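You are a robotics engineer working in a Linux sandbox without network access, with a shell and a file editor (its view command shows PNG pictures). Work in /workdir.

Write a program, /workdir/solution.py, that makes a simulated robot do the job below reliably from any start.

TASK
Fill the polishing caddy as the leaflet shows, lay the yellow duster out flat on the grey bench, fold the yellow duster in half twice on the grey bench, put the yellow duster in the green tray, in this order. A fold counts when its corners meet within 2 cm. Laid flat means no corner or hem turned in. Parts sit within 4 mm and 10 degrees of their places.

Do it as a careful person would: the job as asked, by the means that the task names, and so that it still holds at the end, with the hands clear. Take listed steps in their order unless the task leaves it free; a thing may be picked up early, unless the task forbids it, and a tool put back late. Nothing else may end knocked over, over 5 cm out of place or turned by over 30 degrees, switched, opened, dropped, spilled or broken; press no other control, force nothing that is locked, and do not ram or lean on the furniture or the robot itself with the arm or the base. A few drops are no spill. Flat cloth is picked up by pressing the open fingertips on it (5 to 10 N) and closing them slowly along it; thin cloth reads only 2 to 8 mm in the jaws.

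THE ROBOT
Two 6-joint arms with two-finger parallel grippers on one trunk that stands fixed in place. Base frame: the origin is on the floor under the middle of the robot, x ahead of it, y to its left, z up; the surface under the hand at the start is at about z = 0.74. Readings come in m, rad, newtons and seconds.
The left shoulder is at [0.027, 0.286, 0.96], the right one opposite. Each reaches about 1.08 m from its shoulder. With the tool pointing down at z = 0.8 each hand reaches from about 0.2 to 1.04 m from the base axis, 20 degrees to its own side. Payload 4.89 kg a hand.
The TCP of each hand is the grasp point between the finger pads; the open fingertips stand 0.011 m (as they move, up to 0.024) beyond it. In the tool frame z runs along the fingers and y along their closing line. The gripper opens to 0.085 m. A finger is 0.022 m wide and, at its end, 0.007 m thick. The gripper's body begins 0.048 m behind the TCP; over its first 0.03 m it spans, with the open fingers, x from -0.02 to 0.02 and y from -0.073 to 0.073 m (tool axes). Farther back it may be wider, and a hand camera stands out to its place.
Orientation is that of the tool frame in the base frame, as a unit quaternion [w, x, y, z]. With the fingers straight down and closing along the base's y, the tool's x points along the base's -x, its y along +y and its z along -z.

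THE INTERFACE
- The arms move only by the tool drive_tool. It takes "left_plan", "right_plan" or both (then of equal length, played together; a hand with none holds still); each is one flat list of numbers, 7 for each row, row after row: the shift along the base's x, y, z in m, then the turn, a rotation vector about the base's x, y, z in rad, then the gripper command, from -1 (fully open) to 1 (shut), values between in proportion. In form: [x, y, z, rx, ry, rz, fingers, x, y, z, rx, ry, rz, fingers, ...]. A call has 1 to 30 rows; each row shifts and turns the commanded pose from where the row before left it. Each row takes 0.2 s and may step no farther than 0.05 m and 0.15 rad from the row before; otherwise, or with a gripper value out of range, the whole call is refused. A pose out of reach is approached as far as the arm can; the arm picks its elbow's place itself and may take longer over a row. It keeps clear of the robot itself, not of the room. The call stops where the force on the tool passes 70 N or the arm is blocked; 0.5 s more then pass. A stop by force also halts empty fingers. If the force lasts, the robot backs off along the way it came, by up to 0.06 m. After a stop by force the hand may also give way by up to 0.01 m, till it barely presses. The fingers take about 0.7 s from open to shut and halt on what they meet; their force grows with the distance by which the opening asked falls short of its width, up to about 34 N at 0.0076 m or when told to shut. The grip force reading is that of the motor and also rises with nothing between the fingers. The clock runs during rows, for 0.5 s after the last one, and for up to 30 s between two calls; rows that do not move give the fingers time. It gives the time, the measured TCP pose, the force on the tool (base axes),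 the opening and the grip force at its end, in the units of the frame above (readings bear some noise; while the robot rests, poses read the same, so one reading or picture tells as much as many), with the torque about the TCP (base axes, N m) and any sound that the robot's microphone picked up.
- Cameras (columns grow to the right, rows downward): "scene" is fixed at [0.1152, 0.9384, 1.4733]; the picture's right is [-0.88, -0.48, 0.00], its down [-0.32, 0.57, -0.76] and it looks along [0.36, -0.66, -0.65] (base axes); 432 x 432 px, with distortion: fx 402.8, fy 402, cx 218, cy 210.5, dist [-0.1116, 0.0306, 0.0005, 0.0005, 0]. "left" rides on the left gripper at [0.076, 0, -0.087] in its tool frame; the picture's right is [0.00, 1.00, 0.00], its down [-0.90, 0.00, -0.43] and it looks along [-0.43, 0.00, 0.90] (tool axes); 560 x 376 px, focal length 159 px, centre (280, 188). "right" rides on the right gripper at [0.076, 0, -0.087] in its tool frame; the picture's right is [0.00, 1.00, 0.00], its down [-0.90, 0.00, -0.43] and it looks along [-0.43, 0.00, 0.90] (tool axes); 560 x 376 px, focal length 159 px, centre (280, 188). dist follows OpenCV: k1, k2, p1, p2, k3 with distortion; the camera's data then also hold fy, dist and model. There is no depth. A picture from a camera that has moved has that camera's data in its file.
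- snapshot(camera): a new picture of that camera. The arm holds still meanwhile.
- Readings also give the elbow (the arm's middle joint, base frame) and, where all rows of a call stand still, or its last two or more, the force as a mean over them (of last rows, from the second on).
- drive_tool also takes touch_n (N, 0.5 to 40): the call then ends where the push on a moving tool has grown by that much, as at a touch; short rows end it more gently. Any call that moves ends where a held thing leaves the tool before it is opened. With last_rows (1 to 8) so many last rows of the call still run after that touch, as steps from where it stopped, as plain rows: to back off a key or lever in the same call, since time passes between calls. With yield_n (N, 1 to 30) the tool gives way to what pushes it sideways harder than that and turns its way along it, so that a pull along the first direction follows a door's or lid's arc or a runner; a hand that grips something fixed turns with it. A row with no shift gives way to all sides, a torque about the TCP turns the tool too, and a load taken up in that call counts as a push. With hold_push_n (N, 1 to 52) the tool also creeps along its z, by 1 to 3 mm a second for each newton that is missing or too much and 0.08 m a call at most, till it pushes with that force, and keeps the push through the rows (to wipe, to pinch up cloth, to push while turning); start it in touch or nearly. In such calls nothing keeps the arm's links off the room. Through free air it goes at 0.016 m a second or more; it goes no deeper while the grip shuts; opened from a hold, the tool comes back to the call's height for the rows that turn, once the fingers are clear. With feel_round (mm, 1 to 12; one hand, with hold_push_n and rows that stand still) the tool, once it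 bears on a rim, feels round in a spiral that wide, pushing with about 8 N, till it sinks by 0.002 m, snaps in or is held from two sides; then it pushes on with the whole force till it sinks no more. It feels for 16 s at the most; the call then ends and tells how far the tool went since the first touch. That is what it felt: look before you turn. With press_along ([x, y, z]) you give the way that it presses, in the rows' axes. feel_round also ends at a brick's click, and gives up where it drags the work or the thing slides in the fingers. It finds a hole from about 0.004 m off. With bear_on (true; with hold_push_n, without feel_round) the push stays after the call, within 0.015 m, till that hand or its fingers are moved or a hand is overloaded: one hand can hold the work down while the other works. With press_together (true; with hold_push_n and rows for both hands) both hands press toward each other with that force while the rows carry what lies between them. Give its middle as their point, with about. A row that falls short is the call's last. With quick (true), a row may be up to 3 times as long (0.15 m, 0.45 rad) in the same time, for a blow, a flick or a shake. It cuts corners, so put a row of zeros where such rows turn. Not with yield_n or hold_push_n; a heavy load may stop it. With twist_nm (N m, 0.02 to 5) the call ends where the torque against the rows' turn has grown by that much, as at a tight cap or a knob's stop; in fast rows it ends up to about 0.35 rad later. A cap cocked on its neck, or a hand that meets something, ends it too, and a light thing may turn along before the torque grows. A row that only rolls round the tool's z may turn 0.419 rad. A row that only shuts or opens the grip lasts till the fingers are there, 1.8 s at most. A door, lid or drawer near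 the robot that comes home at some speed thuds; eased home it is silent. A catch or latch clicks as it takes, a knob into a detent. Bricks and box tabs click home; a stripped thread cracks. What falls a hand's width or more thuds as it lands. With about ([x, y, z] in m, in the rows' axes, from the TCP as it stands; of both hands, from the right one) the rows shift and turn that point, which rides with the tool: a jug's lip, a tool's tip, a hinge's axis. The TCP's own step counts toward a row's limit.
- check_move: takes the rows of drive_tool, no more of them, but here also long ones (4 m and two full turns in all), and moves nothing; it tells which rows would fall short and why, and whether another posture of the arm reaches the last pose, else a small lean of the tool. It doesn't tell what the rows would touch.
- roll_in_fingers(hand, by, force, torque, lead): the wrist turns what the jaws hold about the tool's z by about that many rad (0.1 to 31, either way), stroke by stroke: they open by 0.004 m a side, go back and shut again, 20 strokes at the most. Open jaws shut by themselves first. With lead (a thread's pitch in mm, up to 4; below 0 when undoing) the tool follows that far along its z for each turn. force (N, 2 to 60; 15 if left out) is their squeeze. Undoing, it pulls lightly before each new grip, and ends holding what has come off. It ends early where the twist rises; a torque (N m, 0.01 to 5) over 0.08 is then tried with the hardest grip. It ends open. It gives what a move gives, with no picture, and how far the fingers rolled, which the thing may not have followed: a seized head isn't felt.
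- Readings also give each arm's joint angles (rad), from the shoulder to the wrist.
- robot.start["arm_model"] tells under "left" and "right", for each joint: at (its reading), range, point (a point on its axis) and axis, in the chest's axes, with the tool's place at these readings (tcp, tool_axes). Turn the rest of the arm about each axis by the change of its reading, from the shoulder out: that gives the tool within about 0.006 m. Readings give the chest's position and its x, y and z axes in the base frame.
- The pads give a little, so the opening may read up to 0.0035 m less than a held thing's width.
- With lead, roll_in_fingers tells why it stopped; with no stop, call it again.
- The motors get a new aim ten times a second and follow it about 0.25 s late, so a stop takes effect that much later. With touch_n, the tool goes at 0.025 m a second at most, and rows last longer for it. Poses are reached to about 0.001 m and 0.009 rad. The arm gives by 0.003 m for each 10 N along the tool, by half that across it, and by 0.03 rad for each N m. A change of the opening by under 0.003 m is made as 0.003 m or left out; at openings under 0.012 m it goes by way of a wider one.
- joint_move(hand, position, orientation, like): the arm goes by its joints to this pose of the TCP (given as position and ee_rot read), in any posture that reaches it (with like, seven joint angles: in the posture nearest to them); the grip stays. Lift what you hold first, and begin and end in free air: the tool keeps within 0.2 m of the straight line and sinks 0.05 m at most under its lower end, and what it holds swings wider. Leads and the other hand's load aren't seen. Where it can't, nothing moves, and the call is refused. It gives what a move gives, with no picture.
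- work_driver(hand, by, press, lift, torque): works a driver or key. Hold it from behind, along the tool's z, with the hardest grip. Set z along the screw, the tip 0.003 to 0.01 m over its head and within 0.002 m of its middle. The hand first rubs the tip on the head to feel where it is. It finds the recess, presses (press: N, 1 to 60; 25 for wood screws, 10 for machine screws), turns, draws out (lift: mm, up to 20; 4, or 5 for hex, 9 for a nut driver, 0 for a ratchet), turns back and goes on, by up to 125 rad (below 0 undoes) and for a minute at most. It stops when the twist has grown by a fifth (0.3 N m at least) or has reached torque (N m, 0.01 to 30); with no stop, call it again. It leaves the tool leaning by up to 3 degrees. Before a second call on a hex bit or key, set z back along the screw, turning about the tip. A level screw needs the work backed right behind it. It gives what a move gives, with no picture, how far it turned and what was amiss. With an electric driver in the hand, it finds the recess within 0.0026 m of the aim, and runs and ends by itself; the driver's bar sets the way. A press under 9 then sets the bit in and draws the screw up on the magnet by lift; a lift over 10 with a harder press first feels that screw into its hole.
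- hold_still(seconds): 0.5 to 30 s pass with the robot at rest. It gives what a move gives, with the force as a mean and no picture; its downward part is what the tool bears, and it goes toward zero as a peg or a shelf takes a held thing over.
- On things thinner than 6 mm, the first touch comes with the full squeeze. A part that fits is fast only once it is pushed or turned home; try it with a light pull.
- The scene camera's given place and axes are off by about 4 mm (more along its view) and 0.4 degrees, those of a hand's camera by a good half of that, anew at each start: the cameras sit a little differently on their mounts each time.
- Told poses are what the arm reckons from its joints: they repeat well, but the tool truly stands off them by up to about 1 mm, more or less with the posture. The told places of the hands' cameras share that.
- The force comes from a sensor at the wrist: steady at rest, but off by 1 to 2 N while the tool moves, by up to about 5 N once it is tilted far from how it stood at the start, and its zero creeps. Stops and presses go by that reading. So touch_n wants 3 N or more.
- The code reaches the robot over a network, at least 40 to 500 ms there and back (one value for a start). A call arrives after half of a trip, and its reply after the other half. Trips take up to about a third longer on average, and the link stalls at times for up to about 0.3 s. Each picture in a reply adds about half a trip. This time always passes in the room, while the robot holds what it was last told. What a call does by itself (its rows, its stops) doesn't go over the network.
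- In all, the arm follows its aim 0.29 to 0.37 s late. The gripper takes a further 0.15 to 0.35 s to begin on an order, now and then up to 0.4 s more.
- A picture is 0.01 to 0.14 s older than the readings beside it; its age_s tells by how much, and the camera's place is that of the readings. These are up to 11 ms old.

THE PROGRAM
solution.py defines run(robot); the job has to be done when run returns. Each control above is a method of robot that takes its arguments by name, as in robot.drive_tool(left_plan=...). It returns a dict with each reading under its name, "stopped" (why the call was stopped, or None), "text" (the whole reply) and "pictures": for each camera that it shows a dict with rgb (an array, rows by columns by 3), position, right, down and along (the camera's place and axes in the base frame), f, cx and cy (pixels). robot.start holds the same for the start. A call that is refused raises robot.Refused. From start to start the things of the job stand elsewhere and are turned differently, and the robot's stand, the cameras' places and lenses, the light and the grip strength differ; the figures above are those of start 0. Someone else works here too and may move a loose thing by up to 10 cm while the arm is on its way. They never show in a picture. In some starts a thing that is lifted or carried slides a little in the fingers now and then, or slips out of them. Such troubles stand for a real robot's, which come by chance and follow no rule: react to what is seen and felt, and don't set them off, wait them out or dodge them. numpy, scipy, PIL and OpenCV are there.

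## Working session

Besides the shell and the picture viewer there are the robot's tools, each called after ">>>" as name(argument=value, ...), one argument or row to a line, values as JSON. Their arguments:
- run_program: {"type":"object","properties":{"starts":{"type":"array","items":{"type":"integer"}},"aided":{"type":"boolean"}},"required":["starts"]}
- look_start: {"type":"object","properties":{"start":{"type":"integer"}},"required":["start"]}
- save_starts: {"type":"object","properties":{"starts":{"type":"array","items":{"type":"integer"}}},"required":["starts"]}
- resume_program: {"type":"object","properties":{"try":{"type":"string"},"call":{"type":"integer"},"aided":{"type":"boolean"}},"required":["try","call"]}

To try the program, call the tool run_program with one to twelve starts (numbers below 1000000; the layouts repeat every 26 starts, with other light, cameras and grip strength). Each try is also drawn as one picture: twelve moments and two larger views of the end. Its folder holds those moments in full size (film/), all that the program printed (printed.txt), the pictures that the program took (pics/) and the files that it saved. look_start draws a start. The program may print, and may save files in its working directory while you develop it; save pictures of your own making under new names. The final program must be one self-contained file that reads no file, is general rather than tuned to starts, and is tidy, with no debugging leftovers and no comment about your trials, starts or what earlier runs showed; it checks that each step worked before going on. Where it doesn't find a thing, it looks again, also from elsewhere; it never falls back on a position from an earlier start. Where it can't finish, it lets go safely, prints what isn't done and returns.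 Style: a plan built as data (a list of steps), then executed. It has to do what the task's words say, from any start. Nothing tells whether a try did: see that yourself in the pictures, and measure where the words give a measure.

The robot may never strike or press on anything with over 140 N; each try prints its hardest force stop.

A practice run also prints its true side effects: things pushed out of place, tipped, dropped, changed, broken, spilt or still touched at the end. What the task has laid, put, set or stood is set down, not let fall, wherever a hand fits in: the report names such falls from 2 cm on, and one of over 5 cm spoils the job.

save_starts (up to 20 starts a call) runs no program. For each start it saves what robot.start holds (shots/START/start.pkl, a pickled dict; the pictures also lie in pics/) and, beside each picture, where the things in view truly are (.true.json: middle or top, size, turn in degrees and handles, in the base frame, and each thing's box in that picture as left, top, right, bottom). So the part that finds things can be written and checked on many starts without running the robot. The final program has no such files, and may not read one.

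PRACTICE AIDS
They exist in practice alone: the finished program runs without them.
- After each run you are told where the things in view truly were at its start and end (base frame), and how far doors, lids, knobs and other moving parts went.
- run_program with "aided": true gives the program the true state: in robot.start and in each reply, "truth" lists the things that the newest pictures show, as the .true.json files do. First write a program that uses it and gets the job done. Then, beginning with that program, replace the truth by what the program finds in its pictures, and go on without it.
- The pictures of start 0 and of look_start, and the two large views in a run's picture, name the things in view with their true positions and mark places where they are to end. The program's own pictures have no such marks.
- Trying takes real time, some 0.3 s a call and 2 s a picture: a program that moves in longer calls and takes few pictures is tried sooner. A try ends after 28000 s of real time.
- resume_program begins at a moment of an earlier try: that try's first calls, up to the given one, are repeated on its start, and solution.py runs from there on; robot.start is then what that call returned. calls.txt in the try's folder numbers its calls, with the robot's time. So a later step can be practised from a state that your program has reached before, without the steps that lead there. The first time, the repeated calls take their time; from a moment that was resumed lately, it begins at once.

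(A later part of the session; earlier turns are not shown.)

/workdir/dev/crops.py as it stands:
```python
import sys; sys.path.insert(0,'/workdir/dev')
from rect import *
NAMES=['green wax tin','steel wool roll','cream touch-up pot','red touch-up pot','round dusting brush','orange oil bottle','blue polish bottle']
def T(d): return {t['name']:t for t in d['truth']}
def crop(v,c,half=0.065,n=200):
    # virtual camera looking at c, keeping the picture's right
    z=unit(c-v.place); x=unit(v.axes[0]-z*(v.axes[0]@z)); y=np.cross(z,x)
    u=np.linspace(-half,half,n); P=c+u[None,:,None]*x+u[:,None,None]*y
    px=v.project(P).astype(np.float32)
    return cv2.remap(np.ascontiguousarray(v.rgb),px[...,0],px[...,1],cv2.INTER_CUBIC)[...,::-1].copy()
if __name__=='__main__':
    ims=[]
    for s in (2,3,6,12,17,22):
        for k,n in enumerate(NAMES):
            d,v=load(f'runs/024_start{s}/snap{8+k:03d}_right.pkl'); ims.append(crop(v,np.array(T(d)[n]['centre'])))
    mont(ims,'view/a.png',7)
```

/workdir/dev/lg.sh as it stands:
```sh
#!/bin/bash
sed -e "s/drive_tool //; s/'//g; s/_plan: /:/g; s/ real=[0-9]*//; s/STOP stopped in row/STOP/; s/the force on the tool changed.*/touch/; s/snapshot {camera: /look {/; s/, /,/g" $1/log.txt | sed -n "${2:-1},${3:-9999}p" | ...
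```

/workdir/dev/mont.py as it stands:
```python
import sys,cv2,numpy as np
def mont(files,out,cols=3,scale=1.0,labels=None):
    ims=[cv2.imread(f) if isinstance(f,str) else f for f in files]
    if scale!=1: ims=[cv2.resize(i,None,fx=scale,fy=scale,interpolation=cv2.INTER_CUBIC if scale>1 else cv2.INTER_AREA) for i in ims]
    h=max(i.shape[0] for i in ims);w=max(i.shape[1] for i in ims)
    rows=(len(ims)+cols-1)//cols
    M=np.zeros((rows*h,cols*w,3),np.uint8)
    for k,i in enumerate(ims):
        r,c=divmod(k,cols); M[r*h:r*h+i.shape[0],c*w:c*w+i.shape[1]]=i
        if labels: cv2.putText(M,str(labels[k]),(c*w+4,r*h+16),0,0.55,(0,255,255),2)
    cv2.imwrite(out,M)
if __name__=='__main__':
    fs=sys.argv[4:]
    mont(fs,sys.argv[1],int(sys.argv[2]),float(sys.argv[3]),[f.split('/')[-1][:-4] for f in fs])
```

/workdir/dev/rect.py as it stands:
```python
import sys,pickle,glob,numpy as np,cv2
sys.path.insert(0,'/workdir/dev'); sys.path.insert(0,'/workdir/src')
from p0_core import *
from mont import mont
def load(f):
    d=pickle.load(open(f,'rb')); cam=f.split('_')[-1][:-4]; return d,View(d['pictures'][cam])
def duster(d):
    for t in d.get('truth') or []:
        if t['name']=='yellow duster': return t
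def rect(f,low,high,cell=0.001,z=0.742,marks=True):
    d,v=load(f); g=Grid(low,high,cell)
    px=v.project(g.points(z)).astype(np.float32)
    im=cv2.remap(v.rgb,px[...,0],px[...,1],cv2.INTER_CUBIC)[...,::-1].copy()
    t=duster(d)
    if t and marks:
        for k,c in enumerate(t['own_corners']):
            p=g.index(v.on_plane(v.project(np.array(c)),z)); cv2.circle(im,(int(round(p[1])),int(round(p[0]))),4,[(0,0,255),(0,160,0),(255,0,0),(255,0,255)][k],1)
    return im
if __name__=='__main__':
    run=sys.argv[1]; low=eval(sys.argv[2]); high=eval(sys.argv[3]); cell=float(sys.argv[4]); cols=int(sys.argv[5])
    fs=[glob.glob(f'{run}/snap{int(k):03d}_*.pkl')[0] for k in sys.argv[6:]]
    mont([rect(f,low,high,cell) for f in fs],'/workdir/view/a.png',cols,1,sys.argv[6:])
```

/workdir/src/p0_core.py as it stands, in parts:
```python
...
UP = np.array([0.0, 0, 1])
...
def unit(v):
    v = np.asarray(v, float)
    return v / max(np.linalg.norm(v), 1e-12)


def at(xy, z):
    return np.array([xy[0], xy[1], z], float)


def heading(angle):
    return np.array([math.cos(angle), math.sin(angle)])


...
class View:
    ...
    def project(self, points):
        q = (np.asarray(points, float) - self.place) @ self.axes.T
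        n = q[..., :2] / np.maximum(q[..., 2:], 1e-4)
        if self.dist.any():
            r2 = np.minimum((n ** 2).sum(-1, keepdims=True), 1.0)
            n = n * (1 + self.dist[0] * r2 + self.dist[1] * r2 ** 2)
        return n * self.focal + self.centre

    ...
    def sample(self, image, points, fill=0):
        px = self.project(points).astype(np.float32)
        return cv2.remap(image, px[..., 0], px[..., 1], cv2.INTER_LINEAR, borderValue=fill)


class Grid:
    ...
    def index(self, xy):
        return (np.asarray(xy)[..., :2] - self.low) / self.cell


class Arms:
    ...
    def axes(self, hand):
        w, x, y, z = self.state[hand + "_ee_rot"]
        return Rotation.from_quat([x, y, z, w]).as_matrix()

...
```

>>> run_program(
  starts=[0,7],
  aided=true,
)

```text
start 0: the program ran to its end; ended at 122 s after 89 calls; force stops 0; side effects: none; picture: runs/025_start0/film.png
truly, at the start (base frame, m): green wax tin middle [0.573, -0.024, 0.767], turned 94.0 degrees; steel wool roll middle [0.454, -0.105, 0.773], turned 47.0 degrees; red touch-up pot middle [0.496, -0.189, 0.769], turned -54.0 degrees; cream touch-up pot middle [0.58, -0.095, 0.769], turned -169.0 degrees; blue polish bottle middle [0.522, -0.119, 0.797], turned -61.0 degrees; orange oil bottle middle [0.592, -0.148, 0.795], turned -45.0 degrees; round dusting brush middle [0.56, -0.21, 0.801], turned -90.0 degrees; yellow duster middle [0.647, 0.205, 0.757], its own corners [[0.722, 0.246, 0.741], [0.747, 0.159, 0.746], [0.585, 0.23, 0.742], [0.57, 0.266, 0.741]], 26% lying open; grey bench top [0.795, 0.2, 0.74], turned -90.0 degrees; duster tray top [0.566, 0.535, 0.744], turned -76.0 degrees; caddy board middle [0.605, -0.13, 0.751], turned -90.0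 degrees; polishing caddy middle [0.69, -0.13, 0.761], turned -90.0 degrees
truly, at the end (base frame, m): green wax tin middle [0.665, -0.049, 0.773], turned 61.0 degrees; steel wool roll middle [0.665, -0.117, 0.779], turned 116.0 degrees; red touch-up pot middle [0.664, -0.173, 0.775], turned -79.0 degrees; cream touch-up pot middle [0.665, -0.219, 0.775], turned -136.0 degrees; blue polish bottle middle [0.727, -0.075, 0.803], turned -63.0 degrees; orange oil bottle middle [0.727, -0.143, 0.801], turned -66.0 degrees; round dusting brush middle [0.727, -0.199, 0.807], turned -92.0 degrees; yellow duster middle [0.647, 0.205, 0.757], its own corners [[0.722, 0.246, 0.741], [0.747, 0.159, 0.746], [0.585, 0.23, 0.742], [0.57, 0.266, 0.741]], 26% lying open; grey bench top [0.795, 0.2, 0.74], turned -90.0 degrees; duster tray top [0.566, 0.535, 0.744], turned -76.0 degrees; polishing caddy middle [0.69, -0.13, 0.761], turned -90.0 degrees; caddy board middle [0.605, -0.13, 0.751], turned -90.0 degrees; caddy leaflet middle [0.952, 0.099, 0.873], turned -87.0 degrees; green tray middle [0.566, 0.535, 0.751], turned -76.0 degrees

start 7: the program ran to its end; ended at 172 s after 79 calls; force stops 0; side effects: none; picture: runs/025_start7/film.png
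truly, at the start (base frame, m): green wax tin middle [0.477, -0.035, 0.767], turned -90.0 degrees; steel wool roll middle [0.441, -0.164, 0.773], turned -25.0 degrees; red touch-up pot middle [0.505, -0.184, 0.769], turned 127.0 degrees; cream touch-up pot middle [0.509, -0.244, 0.769], turned -94.0 degrees; blue polish bottle middle [0.54, -0.031, 0.797], turned 6.0 degrees; orange oil bottle middle [0.596, -0.126, 0.795], turned -176.0 degrees; round dusting brush middle [0.56, -0.21, 0.801], turned -90.0 degrees; yellow duster middle [0.657, 0.194, 0.764], its own corners [[0.693, 0.245, 0.741], [0.755, 0.183, 0.741], [0.636, 0.222, 0.801], [0.613, 0.282, 0.741]], 19% lying open; grey bench top [0.795, 0.2, 0.74], turned -90.0 degrees; duster tray top [0.664, 0.532, 0.744], turned -73.0 degrees; caddy board middle [0.605, -0.13, 0.751], turned -90.0 degrees; polishing caddy middle [0.69, -0.13, 0.761], turned -90.0 degrees; caddy leaflet middle [0.922, 0.084, 0.873], turned -88.0 degrees
truly, at the end (base frame, m): green wax tin middle [0.665, -0.041, 0.773], turned -36.0 degrees; steel wool roll middle [0.662, -0.11, 0.779], turned -17.0 degrees; red touch-up pot middle [0.657, -0.163, 0.775], turned -154.0 degrees; cream touch-up pot middle [0.657, -0.211, 0.775], turned -86.0 degrees; blue polish bottle middle [0.724, -0.092, 0.799], turned 4.0 degrees; orange oil bottle middle [0.721, -0.142, 0.802], turned -178.0 degrees; round dusting brush middle [0.72, -0.193, 0.807], turned -93.0 degrees; yellow duster middle [0.657, 0.194, 0.764], its own corners [[0.693, 0.245, 0.741], [0.755, 0.183, 0.741], [0.636, 0.222, 0.801], [0.613, 0.282, 0.741]], 19% lying open; grey bench top [0.795, 0.2, 0.74], turned -90.0 degrees; duster tray top [0.664, 0.532, 0.744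], turned -73.0 degrees; polishing caddy middle [0.685, -0.124, 0.761], turned -93.0 degrees; caddy board middle [0.605, -0.13, 0.751], turned -90.0 degrees; caddy leaflet middle [0.922, 0.084, 0.873], turned -88.0 degrees; green tray middle [0.664, 0.532, 0.751], turned -73.0 degrees
```

```bash
cd /workdir; grep '^   ' runs/025_start0/log.txt; dev/lg.sh runs/025_start7 1 40 330; grep '^   ' runs/025_start7/log.txt; ls runs/025_start0/*left.pkl
```

```text
   green wax tin yaw 2.2 clear 0.0348 0.0048
   held [0.0003, 0.0006, -0.0255] 0
   depth 0.0165
   result [0.0002, 0.001, 0.755] 0 [0.69, -0.13, 0.761] -90.0
   steel wool roll yaw 0.4 clear 0.0255 -0.0106
   held [0.0, 0.0, -0.0262] 0
   depth 0.0153
   result [0.0002, 0.0, 0.755] 0 [0.69, -0.13, 0.761] -90.0
   cream touch-up pot yaw 1.0 clear 0.007 -0.0154
   held [0.0003, 0.0002, -0.0253] 0
   depth 0.0193
   result [0.0002, 0.0, 0.7545] 0 [0.69, -0.13, 0.761] -90.0
   red touch-up pot yaw 2.0 clear 0.0139 -0.0098
   held [-0.0005, 0.0003, -0.0269] 0
   depth 0.0177
   result [-0.0008, -0.001, 0.7545] 0 [0.69, -0.13, 0.761] -90.0
   round dusting brush yaw 1.6 clear 0.034 0.0022
   held [0.0, -0.0005, -0.0236] 0
   depth 0.0175
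   result [0.0, -0.001, 0.755] 0 [0.69, -0.13, 0.761] -90.0
   orange oil bottle yaw 2.0 clear 0.027 0.0001
   held [0.0002, -0.001, -0.0185] 0
   depth 0.0179
   result [0.0, -0.001, 0.755] 0 [0.69, -0.13, 0.761] -90.0
   blue polish bottle yaw 1.6 clear 0.0935 0.0447
   held [-0.0005, -0.0007, -0.0248] 0
   depth 0.0182
   result [0.0, 0.0, 0.7545] 0 [0.69, -0.13, 0.761] -90.0
#1 t=2.9 {left:6,right:6} left:p=[0.5503,0.3494,1.0499] F=[-0.3,-0.3,0.3] gap=0.0851 gf=0.0 right:p=[0.6596,-0.1312,1.0998] F=[0.1,-0.7,0.2] gap=0.0851 gf=0.0
#2 t= look {right}  snap001
   green wax tin yaw 0.6 clear 0.0198 -0.0175
#3 t=6.1 {right:6} right:p=[0.4783,-0.0343,0.9002] F=[0.0,-0.7,0.6] gap=0.0683 gf=0.0
#4 t=7.7 {right:4} right:p=[0.4768,-0.0353,0.7913] F=[0.1,0.0,0.5] gap=0.068 gf=0.1
#5 t=10.2 {right:2} right:p=[0.4768,-0.0354,0.7913] F=[0.3,-0.3,0.5] gap=0.0521 gf=22.3
#6 t=11.6 {right:3} right:p=[0.4768,-0.035,0.9152] F=[0.4,-0.7,-0.4] gap=0.0521 gf=22.4
#7 t=14.4 {right:10} right:p=[0.6684,-0.0498,0.8194] F=[0.2,-0.8,-0.5] gap=0.0521 gf=22.3
#8 t= look {right}  snap002
   held [-0.0004,0.0008,-0.0244] 0
#9 t=15.9 {right:1,touch_n: 4} right:p=[0.6683,-0.0498,0.8149] F=[0.0,-0.4,1.3] gap=0.0521 gf=23.0 STOP 1 (right hand): touch
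   depth -0.0001
#10 t=21.2 {right:3,hold_push_n: 8,feel_round: 5} right:p=[0.6657,-0.0496,0.7972] F=[0.1,-0.3,0.3] gap=0.0521 gf=23.1 STOP 3 (right hand): it sank and bears again,or is held from two sides; the commanded pose is now t TEXT the right tool went since the first touch: [-0.0025,0.0,-0.0177]
   depth 0.0176 [0.0009,0.0004]
#11 t=23.0 {right:3} right:p=[0.6657,-0.0496,0.7972] F=[0.2,-0.4,0.2] gap=0.0617 gf=0.2
#12 t=24.4 {right:3} right:p=[0.6681,-0.0499,0.9194] F=[1.1,-0.3,-0.1] gap=0.0617 gf=0.1
#13 t= look {right}  snap003
   result [0.0002,0.001,0.755] 0 [0.69,-0.13,0.761] -90.0
   steel wool roll yaw 1.4 clear 0.031 0.0046
#14 t=26.9 {right:6} right:p=[0.4407,-0.1642,0.9002] F=[0.9,-0.6,-0.2] gap=0.0578 gf=0.0
#15 t=28.5 {right:4} right:p=[0.4408,-0.1638,0.7969] F=[0.3,-0.1,0.1] gap=0.0578 gf=0.2
#16 t=30.8 {right:2} right:p=[0.4409,-0.1638,0.797] F=[0.1,-0.1,0.4] gap=0.0419 gf=23.0
#17 t=32.2 {right:3} right:p=[0.4406,-0.1639,0.9211] F=[0.2,-0.6,-0.1] gap=0.0419 gf=23.2
#18 t=34.6 {right:8} right:p=[0.6665,-0.1141,0.8248] F=[0.0,-0.5,-0.3] gap=0.0419 gf=22.7
#19 t= look {right}  snap004
   held [-0.0005,0.0001,-0.0248] 0
#20 t=36.3 {right:1,touch_n: 4} right:p=[0.6661,-0.1141,0.8205] F=[0.4,-0.5,0.5] gap=0.0419 gf=23.5 STOP 1 (right hand): touch
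   depth 0.0
#21 t=39.8 {right:3,hold_push_n: 8,feel_round: 5} right:p=[0.6657,-0.1152,0.8033] F=[0.2,-1.0,2.1] gap=0.0419 gf=22.5 STOP 3 (right hand): it sank and bears again,or is held from two sides; the commanded pose is now t TEXT the right tool went since the first touch: [-0.0008,-0.0002,-0.016]
   depth 0.0172 [0.0009,0.0018]
#22 t=41.6 {right:3} right:p=[0.6657,-0.1152,0.8033] F=[0.0,-0.5,0.7] gap=0.0528 gf=0.0
#23 t=43.1 {right:3} right:p=[0.6658,-0.1144,0.9196] F=[0.1,0.2,0.0] gap=0.0528 gf=0.1
#24 t= look {right}  snap005
   result [0.0002,0.001,0.755] 0 [0.69,-0.129,0.761] -90.0
   cream touch-up pot yaw 1.4 clear 0.0172 -0.0098
#25 t=45.2 {right:5} right:p=[0.5089,-0.2433,0.9002] F=[0.3,-0.3,0.0] gap=0.0488 gf=0.1
#26 t=46.8 {right:4} right:p=[0.5088,-0.2444,0.795] F=[-0.2,-0.1,0.4] gap=0.0488 gf=0.1
#27 t=48.5 {right:2} right:p=[0.5087,-0.2444,0.7951] F=[-0.4,0.0,0.7] gap=0.0317 gf=22.6
#28 t=49.9 {right:3} right:p=[0.5088,-0.2441,0.9199] F=[-0.1,-0.1,-0.6] gap=0.0317 gf=22.8
#29 t=52.1 {right:7} right:p=[0.6627,-0.2163,0.8242] F=[0.2,-0.4,0.2] gap=0.0317 gf=23.1
   green wax tin yaw 0.6 clear 0.0198 -0.0175
   held [-0.0004, 0.0008, -0.0244] 0
   depth -0.0001
   depth 0.0176 [0.0009, 0.0004]
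   result [0.0002, 0.001, 0.755] 0 [0.69, -0.13, 0.761] -90.0
   steel wool roll yaw 1.4 clear 0.031 0.0046
   held [-0.0005, 0.0001, -0.0248] 0
   depth 0.0
   depth 0.0172 [0.0009, 0.0018]
   result [0.0002, 0.001, 0.755] 0 [0.69, -0.129, 0.761] -90.0
   cream touch-up pot yaw 1.4 clear 0.0172 -0.0098
   held [-0.0007, 0.0003, -0.0262] 0
   depth 0.0004
   depth 0.0187 [-0.0011, 0.0008]
   result [-0.0018, 0.001, 0.7545] 0 [0.69, -0.129, 0.761] -90.0
   red touch-up pot yaw 0.2 clear 0.0172 -0.0098
   held [-0.0001, -0.0002, -0.0256] 0
   depth 0.0021
   depth 0.0188 [-0.0072, 0.0007]
   result [-0.0028, 0.002, 0.7545] 0 [0.685, -0.13, 0.761] -92.0
   round dusting brush yaw 1.6 clear 0.0462 0.0189
   held [-0.0003, 0.0006, -0.0226] 0
   depth -0.0002
   depth 0.0179 [-0.001, -0.0004]
   result [-0.002, -0.001, 0.755] 0 [0.685, -0.13, 0.761] -92.0
   orange oil bottle yaw 1.6 clear 0.0273 0.0108
   held [-0.0003, 0.0011, -0.0177] 0
   depth -0.0002
   depth 0.018 [0.0008, -0.0006]
   result [-0.0, -0.002, 0.755] 0 [0.685, -0.129, 0.761] -92.0
   blue polish bottle yaw 1.6 clear 0.0802 0.0417
   held [0.0002, 0.0007, -0.0242] 0
   depth 0.0008
   depth 0.0049 [0.005, 0.0021]
   result [0.002, -0.023, 0.7505] 52 [0.685, -0.124, 0.761] -93.0
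runs/025_start0/snap002_left.pkl
runs/025_start0/snap003_left.pkl
runs/025_start0/snap006_left.pkl
runs/025_start0/snap009_left.pkl
runs/025_start0/snap012_left.pkl
runs/025_start0/snap015_left.pkl
runs/025_start0/snap018_left.pkl
runs/025_start0/snap021_left.pkl
```

```bash
cd /workdir; cat > dev/side.py <<'E'
import sys; sys.path.insert(0,'/workdir/dev')
from crops import *
ims=[]
def side(k,w,z0,z1,cell):
    d,v=load(f'runs/025_start0/snap{k:03d}_left.pkl'); p=np.array(d['right_position'])
    u=np.arange(-w,w,cell); z=np.arange(z1,z0,-cell); P=p+u[None,:,None]*np.array([1,0,0])+z[:,None,None]*UP
    px=v.project(P).astype(np.float32); im=cv2.remap(np.ascontiguousarray(v.rgb),px[...,0],px[...,1],cv2.INTER_CUBIC)[...,::-1].copy()
    for zz in np.arange(-0.2,0.3,0.02): cv2.line(im,(0,int((z1-zz)/cell)),(8,int((z1-zz)/cell)),(0,255,255) if abs(zz)>1e-6 else (0,0,255))
    print(k,v.place-p)
    return im
mont([side(2,0.13,-0.05,0.2,0.0004),side(3,0.13,-0.05,0.2,0.0004)],'view/a.png',2)
mont([side(k,0.035,-0.085,0.045,0.00033) for k in (2,6,9,12,15,18,21)],'view/b.png',7)
E
python dev/side.py
```

```text
2 [-0.0016  0.3104 -0.0523]
3 [-0.0012  0.3103 -0.0527]
2 [-0.0016  0.3104 -0.0523]
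6 [ 2.000e-04  3.096e-01 -5.230e-02]
9 [-0.0009  0.3105 -0.0524]
12 [-0.0012  0.31   -0.0521]
15 [-0.0013  0.3094 -0.0521]
18 [-0.0006  0.3096 -0.052 ]
21 [-0.0009  0.31   -0.0512]
```

View /workdir/view/a.png

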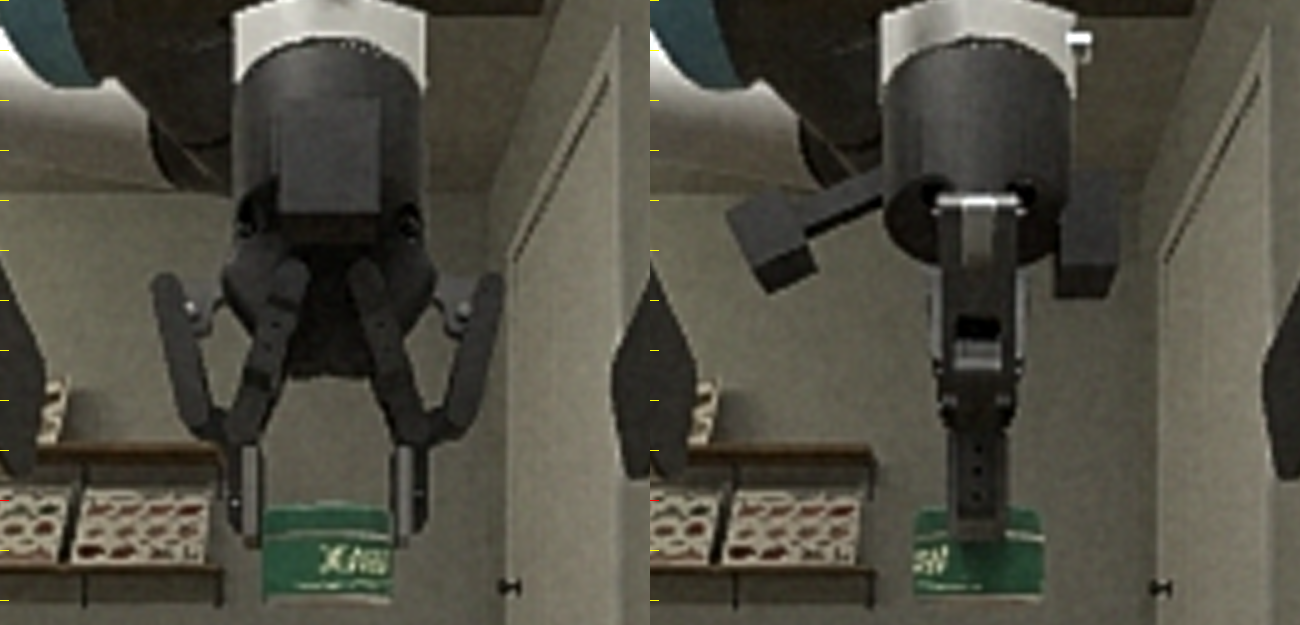

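View /workdir/view/b.png

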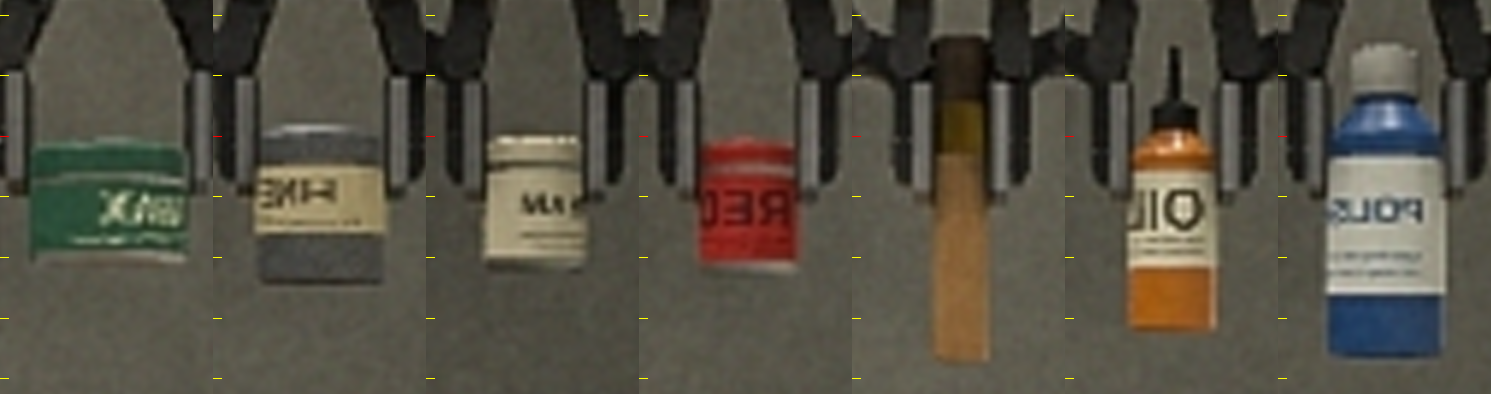

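```bash
cd /workdir; cat > dev/stats1.py <<'E'
import sys; sys.path.insert(0,'/workdir/dev')
from crops import *
B={'green wax tin':[(36,26,'green')],
 'steel wool roll':[(15,21,'steel'),(36.5,21,'band'),(48,21,'steel')],
 'cream touch-up pot':[(3,16,'silver'),(30,16,'cream'),(33.5,16,'silver'),(41,16,'cream')],
 'red touch-up pot':[(3,16,'silver'),(30,16,'red'),(33.5,16,'silver'),(41,16,'red')],
 'round dusting brush':[(66,9,'handle'),(84,8,'brass'),(104,10,'bristle')],
 'orange oil bottle':[(20,14,'orange'),(51,14,'label'),(62,14,'orange'),(74,7.5,'black'),(92,2.5,'black')],
 'blue polish bottle':[(19.5,19,'blue'),(62.5,19,'label2'),(76,19,'blue'),(82,11,'blue'),(97,11,'white')]}
def true_pose(t,th):
    c=np.array(t['centre']); b=np.array(th['caddy board']['centre']); d=c[:2]-b[:2]
    if t['tilt']==0: return c,UP
    if t['tilt']>60:
        ax=at(heading(math.radians(t['yaw']+90)),0); return c,ax*np.sign(ax[:2]@d)
    o=np.maximum(np.abs(d)-[0.165,0.14],0)*np.sign(d); k=np.argmax(np.abs(o)); o[1-k]=0
    w=math.radians(t['tilt']); return c,at(unit(o)*math.sin(w),math.cos(w))
def frame(ax):
    u=unit(np.cross(ax,[0.3,0.2,0.1])); return u,np.cross(ax,u)
if __name__=='__main__':
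  S={}
  for s in (2,3,6,12,17,22,5,23):
    th=T(load(f'runs/024_start{s}/snap001_right.pkl')[0])
    for k in range(2,15):
        d,v=load(f'runs/024_start{s}/snap{k:03d}_right.pkl')
        def add(name,P,N):
            ok=np.einsum('ij,ij->i',N,(v.place-P))/np.linalg.norm(v.place-P,axis=1)>0.4
            px=v.project(P); ok&=(px[:,0]>2)&(px[:,0]<557)&(px[:,1]>2)&(px[:,1]<200)&((P-v.place)@v.axes[2]>0.05)
            if ok.any(): S.setdefault(name,[]).append(v.sample(v.colour,P[ok][None])[0])
        w=np.arange(16)*math.pi/8
        for n,bands in B.items():
            if k>3 and NAMES.index(n)!=k-8: continue
            c,ax=true_pose(th[n],th); u1,u2=frame(ax); N=np.cos(w)[:,None]*u1+np.sin(w)[:,None]*u2; H=bands[-1][0]; z0=0
            for i,(z1,r,paint) in enumerate(bands):
                for f in (0.35,0.65): add(paint+('_side' if th[n]['tilt']<60 else '_lying'),c+(ax*(z0+(z1-z0)*f-H/2)+N*r)/1000,N)
                rn=bands[i+1][1] if i+1<len(bands) else 0
                if r-rn>3: add(paint+'_top',c+(ax*(z1-H/2)+N*(r+rn)/2)/1000,np.tile(ax,(16,1)))
                z0=z1
        if k<4:
            b=np.array(th['caddy board']['centre'][:2]); rng=np.random.default_rng(0)
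            for name,lo,hi,z in (('board',(-0.16,-0.135),(0.0,0.135),0.749),('bench',(-0.19,-0.35),(0.1,-0.15),0.74),('caddy',(0.025,-0.11),(0.145,0.11),0.773)):
                P=np.c_[b+rng.uniform(lo,hi,(200,2)),np.full(200,z)]; add(name,P,np.tile(UP,(200,1)))
  for n in sorted(S):
    c=np.concatenate(S[n]).astype(np.float32); h=cv2.cvtColor(c[None],cv2.COLOR_RGB2HSV)[0]; L=np.log(c+0.03)
    f=np.c_[L[:,0]-L[:,1],L[:,1]-L[:,2],np.log(c.max(1)+0.03)]
    print(f'{n:14s}{len(c):5d}',*[np.percentile(f[:,j],[10,50,90]).round(2) for j in range(3)])
E
python dev/stats1.py
```

```text
band_lying       30 [0.04 0.09 0.11] [0.09 0.2  0.28] [0.18 0.45 0.67]
band_side        53 [0.12 0.18 0.24] [0.23 0.31 0.42] [-0.57 -0.18  0.12]
bench          3120 [-0.01 -0.    0.02] [-0.01  0.01  0.03] [-0.17 -0.06  0.04]
black_lying     124 [-0.03  0.01  0.05] [-0.02  0.    0.04] [-1.   -0.41 -0.08]
black_side      131 [0.01 0.13 0.49] [-0.02  0.1   0.8 ] [-1.15 -0.6   0.24]
black_top       288 [0.02 0.1  0.28] [-0.02  0.06  0.26] [-1.02 -0.48  0.1 ]
blue_lying      270 [-0.51 -0.35 -0.13] [-0.49 -0.42 -0.23] [-0.01  0.22  0.42]
blue_side       123 [-0.47 -0.3   0.11] [-0.48 -0.39  0.09] [-0.99 -0.16  0.14]
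blue_top        240 [-0.52 -0.22  0.08] [-0.5  -0.35  0.06] [-0.18  0.17  0.75]
board          3200 [0.13 0.17 0.22] [0.17 0.24 0.3 ] [0.01 0.34 0.53]
brass_side       82 [0.33 0.44 0.49] [0.45 1.28 1.73] [-0.48 -0.17 -0.03]
bristle_side     94 [0.12 0.23 0.28] [0.13 0.23 0.3 ] [-0.74 -0.6  -0.22]
bristle_top     345 [0.17 0.19 0.21] [0.13 0.16 0.19] [-0.35 -0.09  0.03]
caddy          1652 [0.27 0.33 0.53] [0.17 0.26 0.54] [-0.67  0.11  0.38]
cream_lying     102 [0.   0.07 0.09] [0.04 0.12 0.18] [-0.11  0.58  0.9 ]
cream_side       87 [0.09 0.15 0.27] [0.16 0.24 0.45] [-0.29 -0.01  0.26]
cream_top       288 [-0.01  0.03  0.07] [-0.    0.09  0.14] [0.56 0.7  0.86]
green_side       94 [-0.45 -0.17  0.07] [0.17 0.29 0.42] [-1.08 -0.68 -0.26]
green_top       384 [-0.52 -0.35 -0.16] [0.07 0.15 0.23] [-0.22  0.06  0.25]
handle_side      64 [0.34 0.37 0.39] [0.51 0.54 0.58] [-0.22  0.    0.13]
label2_lying     88 [-0.05 -0.02  0.  ] [-0.08 -0.02  0.01] [0.34 0.6  0.73]
label2_side      36 [0.03 0.12 0.16] [0.01 0.16 0.22] [-0.09  0.06  0.21]
label_lying      60 [0.03 0.05 0.06] [0.04 0.1  0.17] [-0.2   0.53  0.73]
label_side       38 [0.09 0.14 0.22] [0.16 0.23 0.36] [-0.31  0.03  0.3 ]
orange_lying    120 [0.1  0.45 0.54] [0.09 0.78 1.29] [-0.23  0.37  0.66]
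orange_side      78 [0.25 0.53 0.61] [0.28 1.02 1.18] [-0.23  0.17  0.55]
orange_top      288 [0.08 0.44 0.53] [0.04 0.69 1.2 ] [-0.67  0.29  0.51]
red_lying       121 [0.58 0.99 1.33] [0.03 0.07 0.15] [-0.05  0.29  0.5 ]
red_side         67 [0.32 0.82 1.21] [0.08 0.23 0.45] [-0.56 -0.13  0.22]
red_top         288 [0.48 1.04 1.33] [-0.01  0.05  0.15] [0.28 0.53 0.71]
silver_lying    224 [0.02 0.08 1.02] [0.   0.08 0.13] [-0.24  0.24  0.72]
silver_side     140 [0.13 0.2  1.01] [0.16 0.26 0.48] [-0.42 -0.01  0.18]
steel_lying      62 [-0.    0.02  0.03] [-0.04 -0.02  0.02] [-0.35 -0.08  0.26]
steel_side      104 [0.06 0.15 0.21] [0.01 0.18 0.35] [-0.73 -0.5  -0.1 ]
steel_top       324 [0.   0.01 0.02] [-0.04 -0.03 -0.01] [-0.22  0.18  0.32]
white_lying      89 [-0.03 -0.01  0.01] [-0.05 -0.01  0.02] [0.33 0.63 0.76]
white_side       51 [-0.17  0.05  0.11] [-0.27  0.05  0.16] [-0.17  0.07  0.35]
white_top       240 [-0.03  0.01  0.04] [-0.09 -0.01  0.03] [0.56 0.72 0.83]
```

```bash
cd /workdir; python - <<'E'
import sys; sys.path.insert(0,'dev')
from rect import *
ims=[]
for s in (2,17,12):
    for k in (1,2,3):
        d,v=load(f'runs/024_start{s}/snap{k:03d}_right.pkl'); ims.append(v.rgb[:250,:,::-1])
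mont(ims,'view/a.png',3)
E
```

```text
(no output)
```

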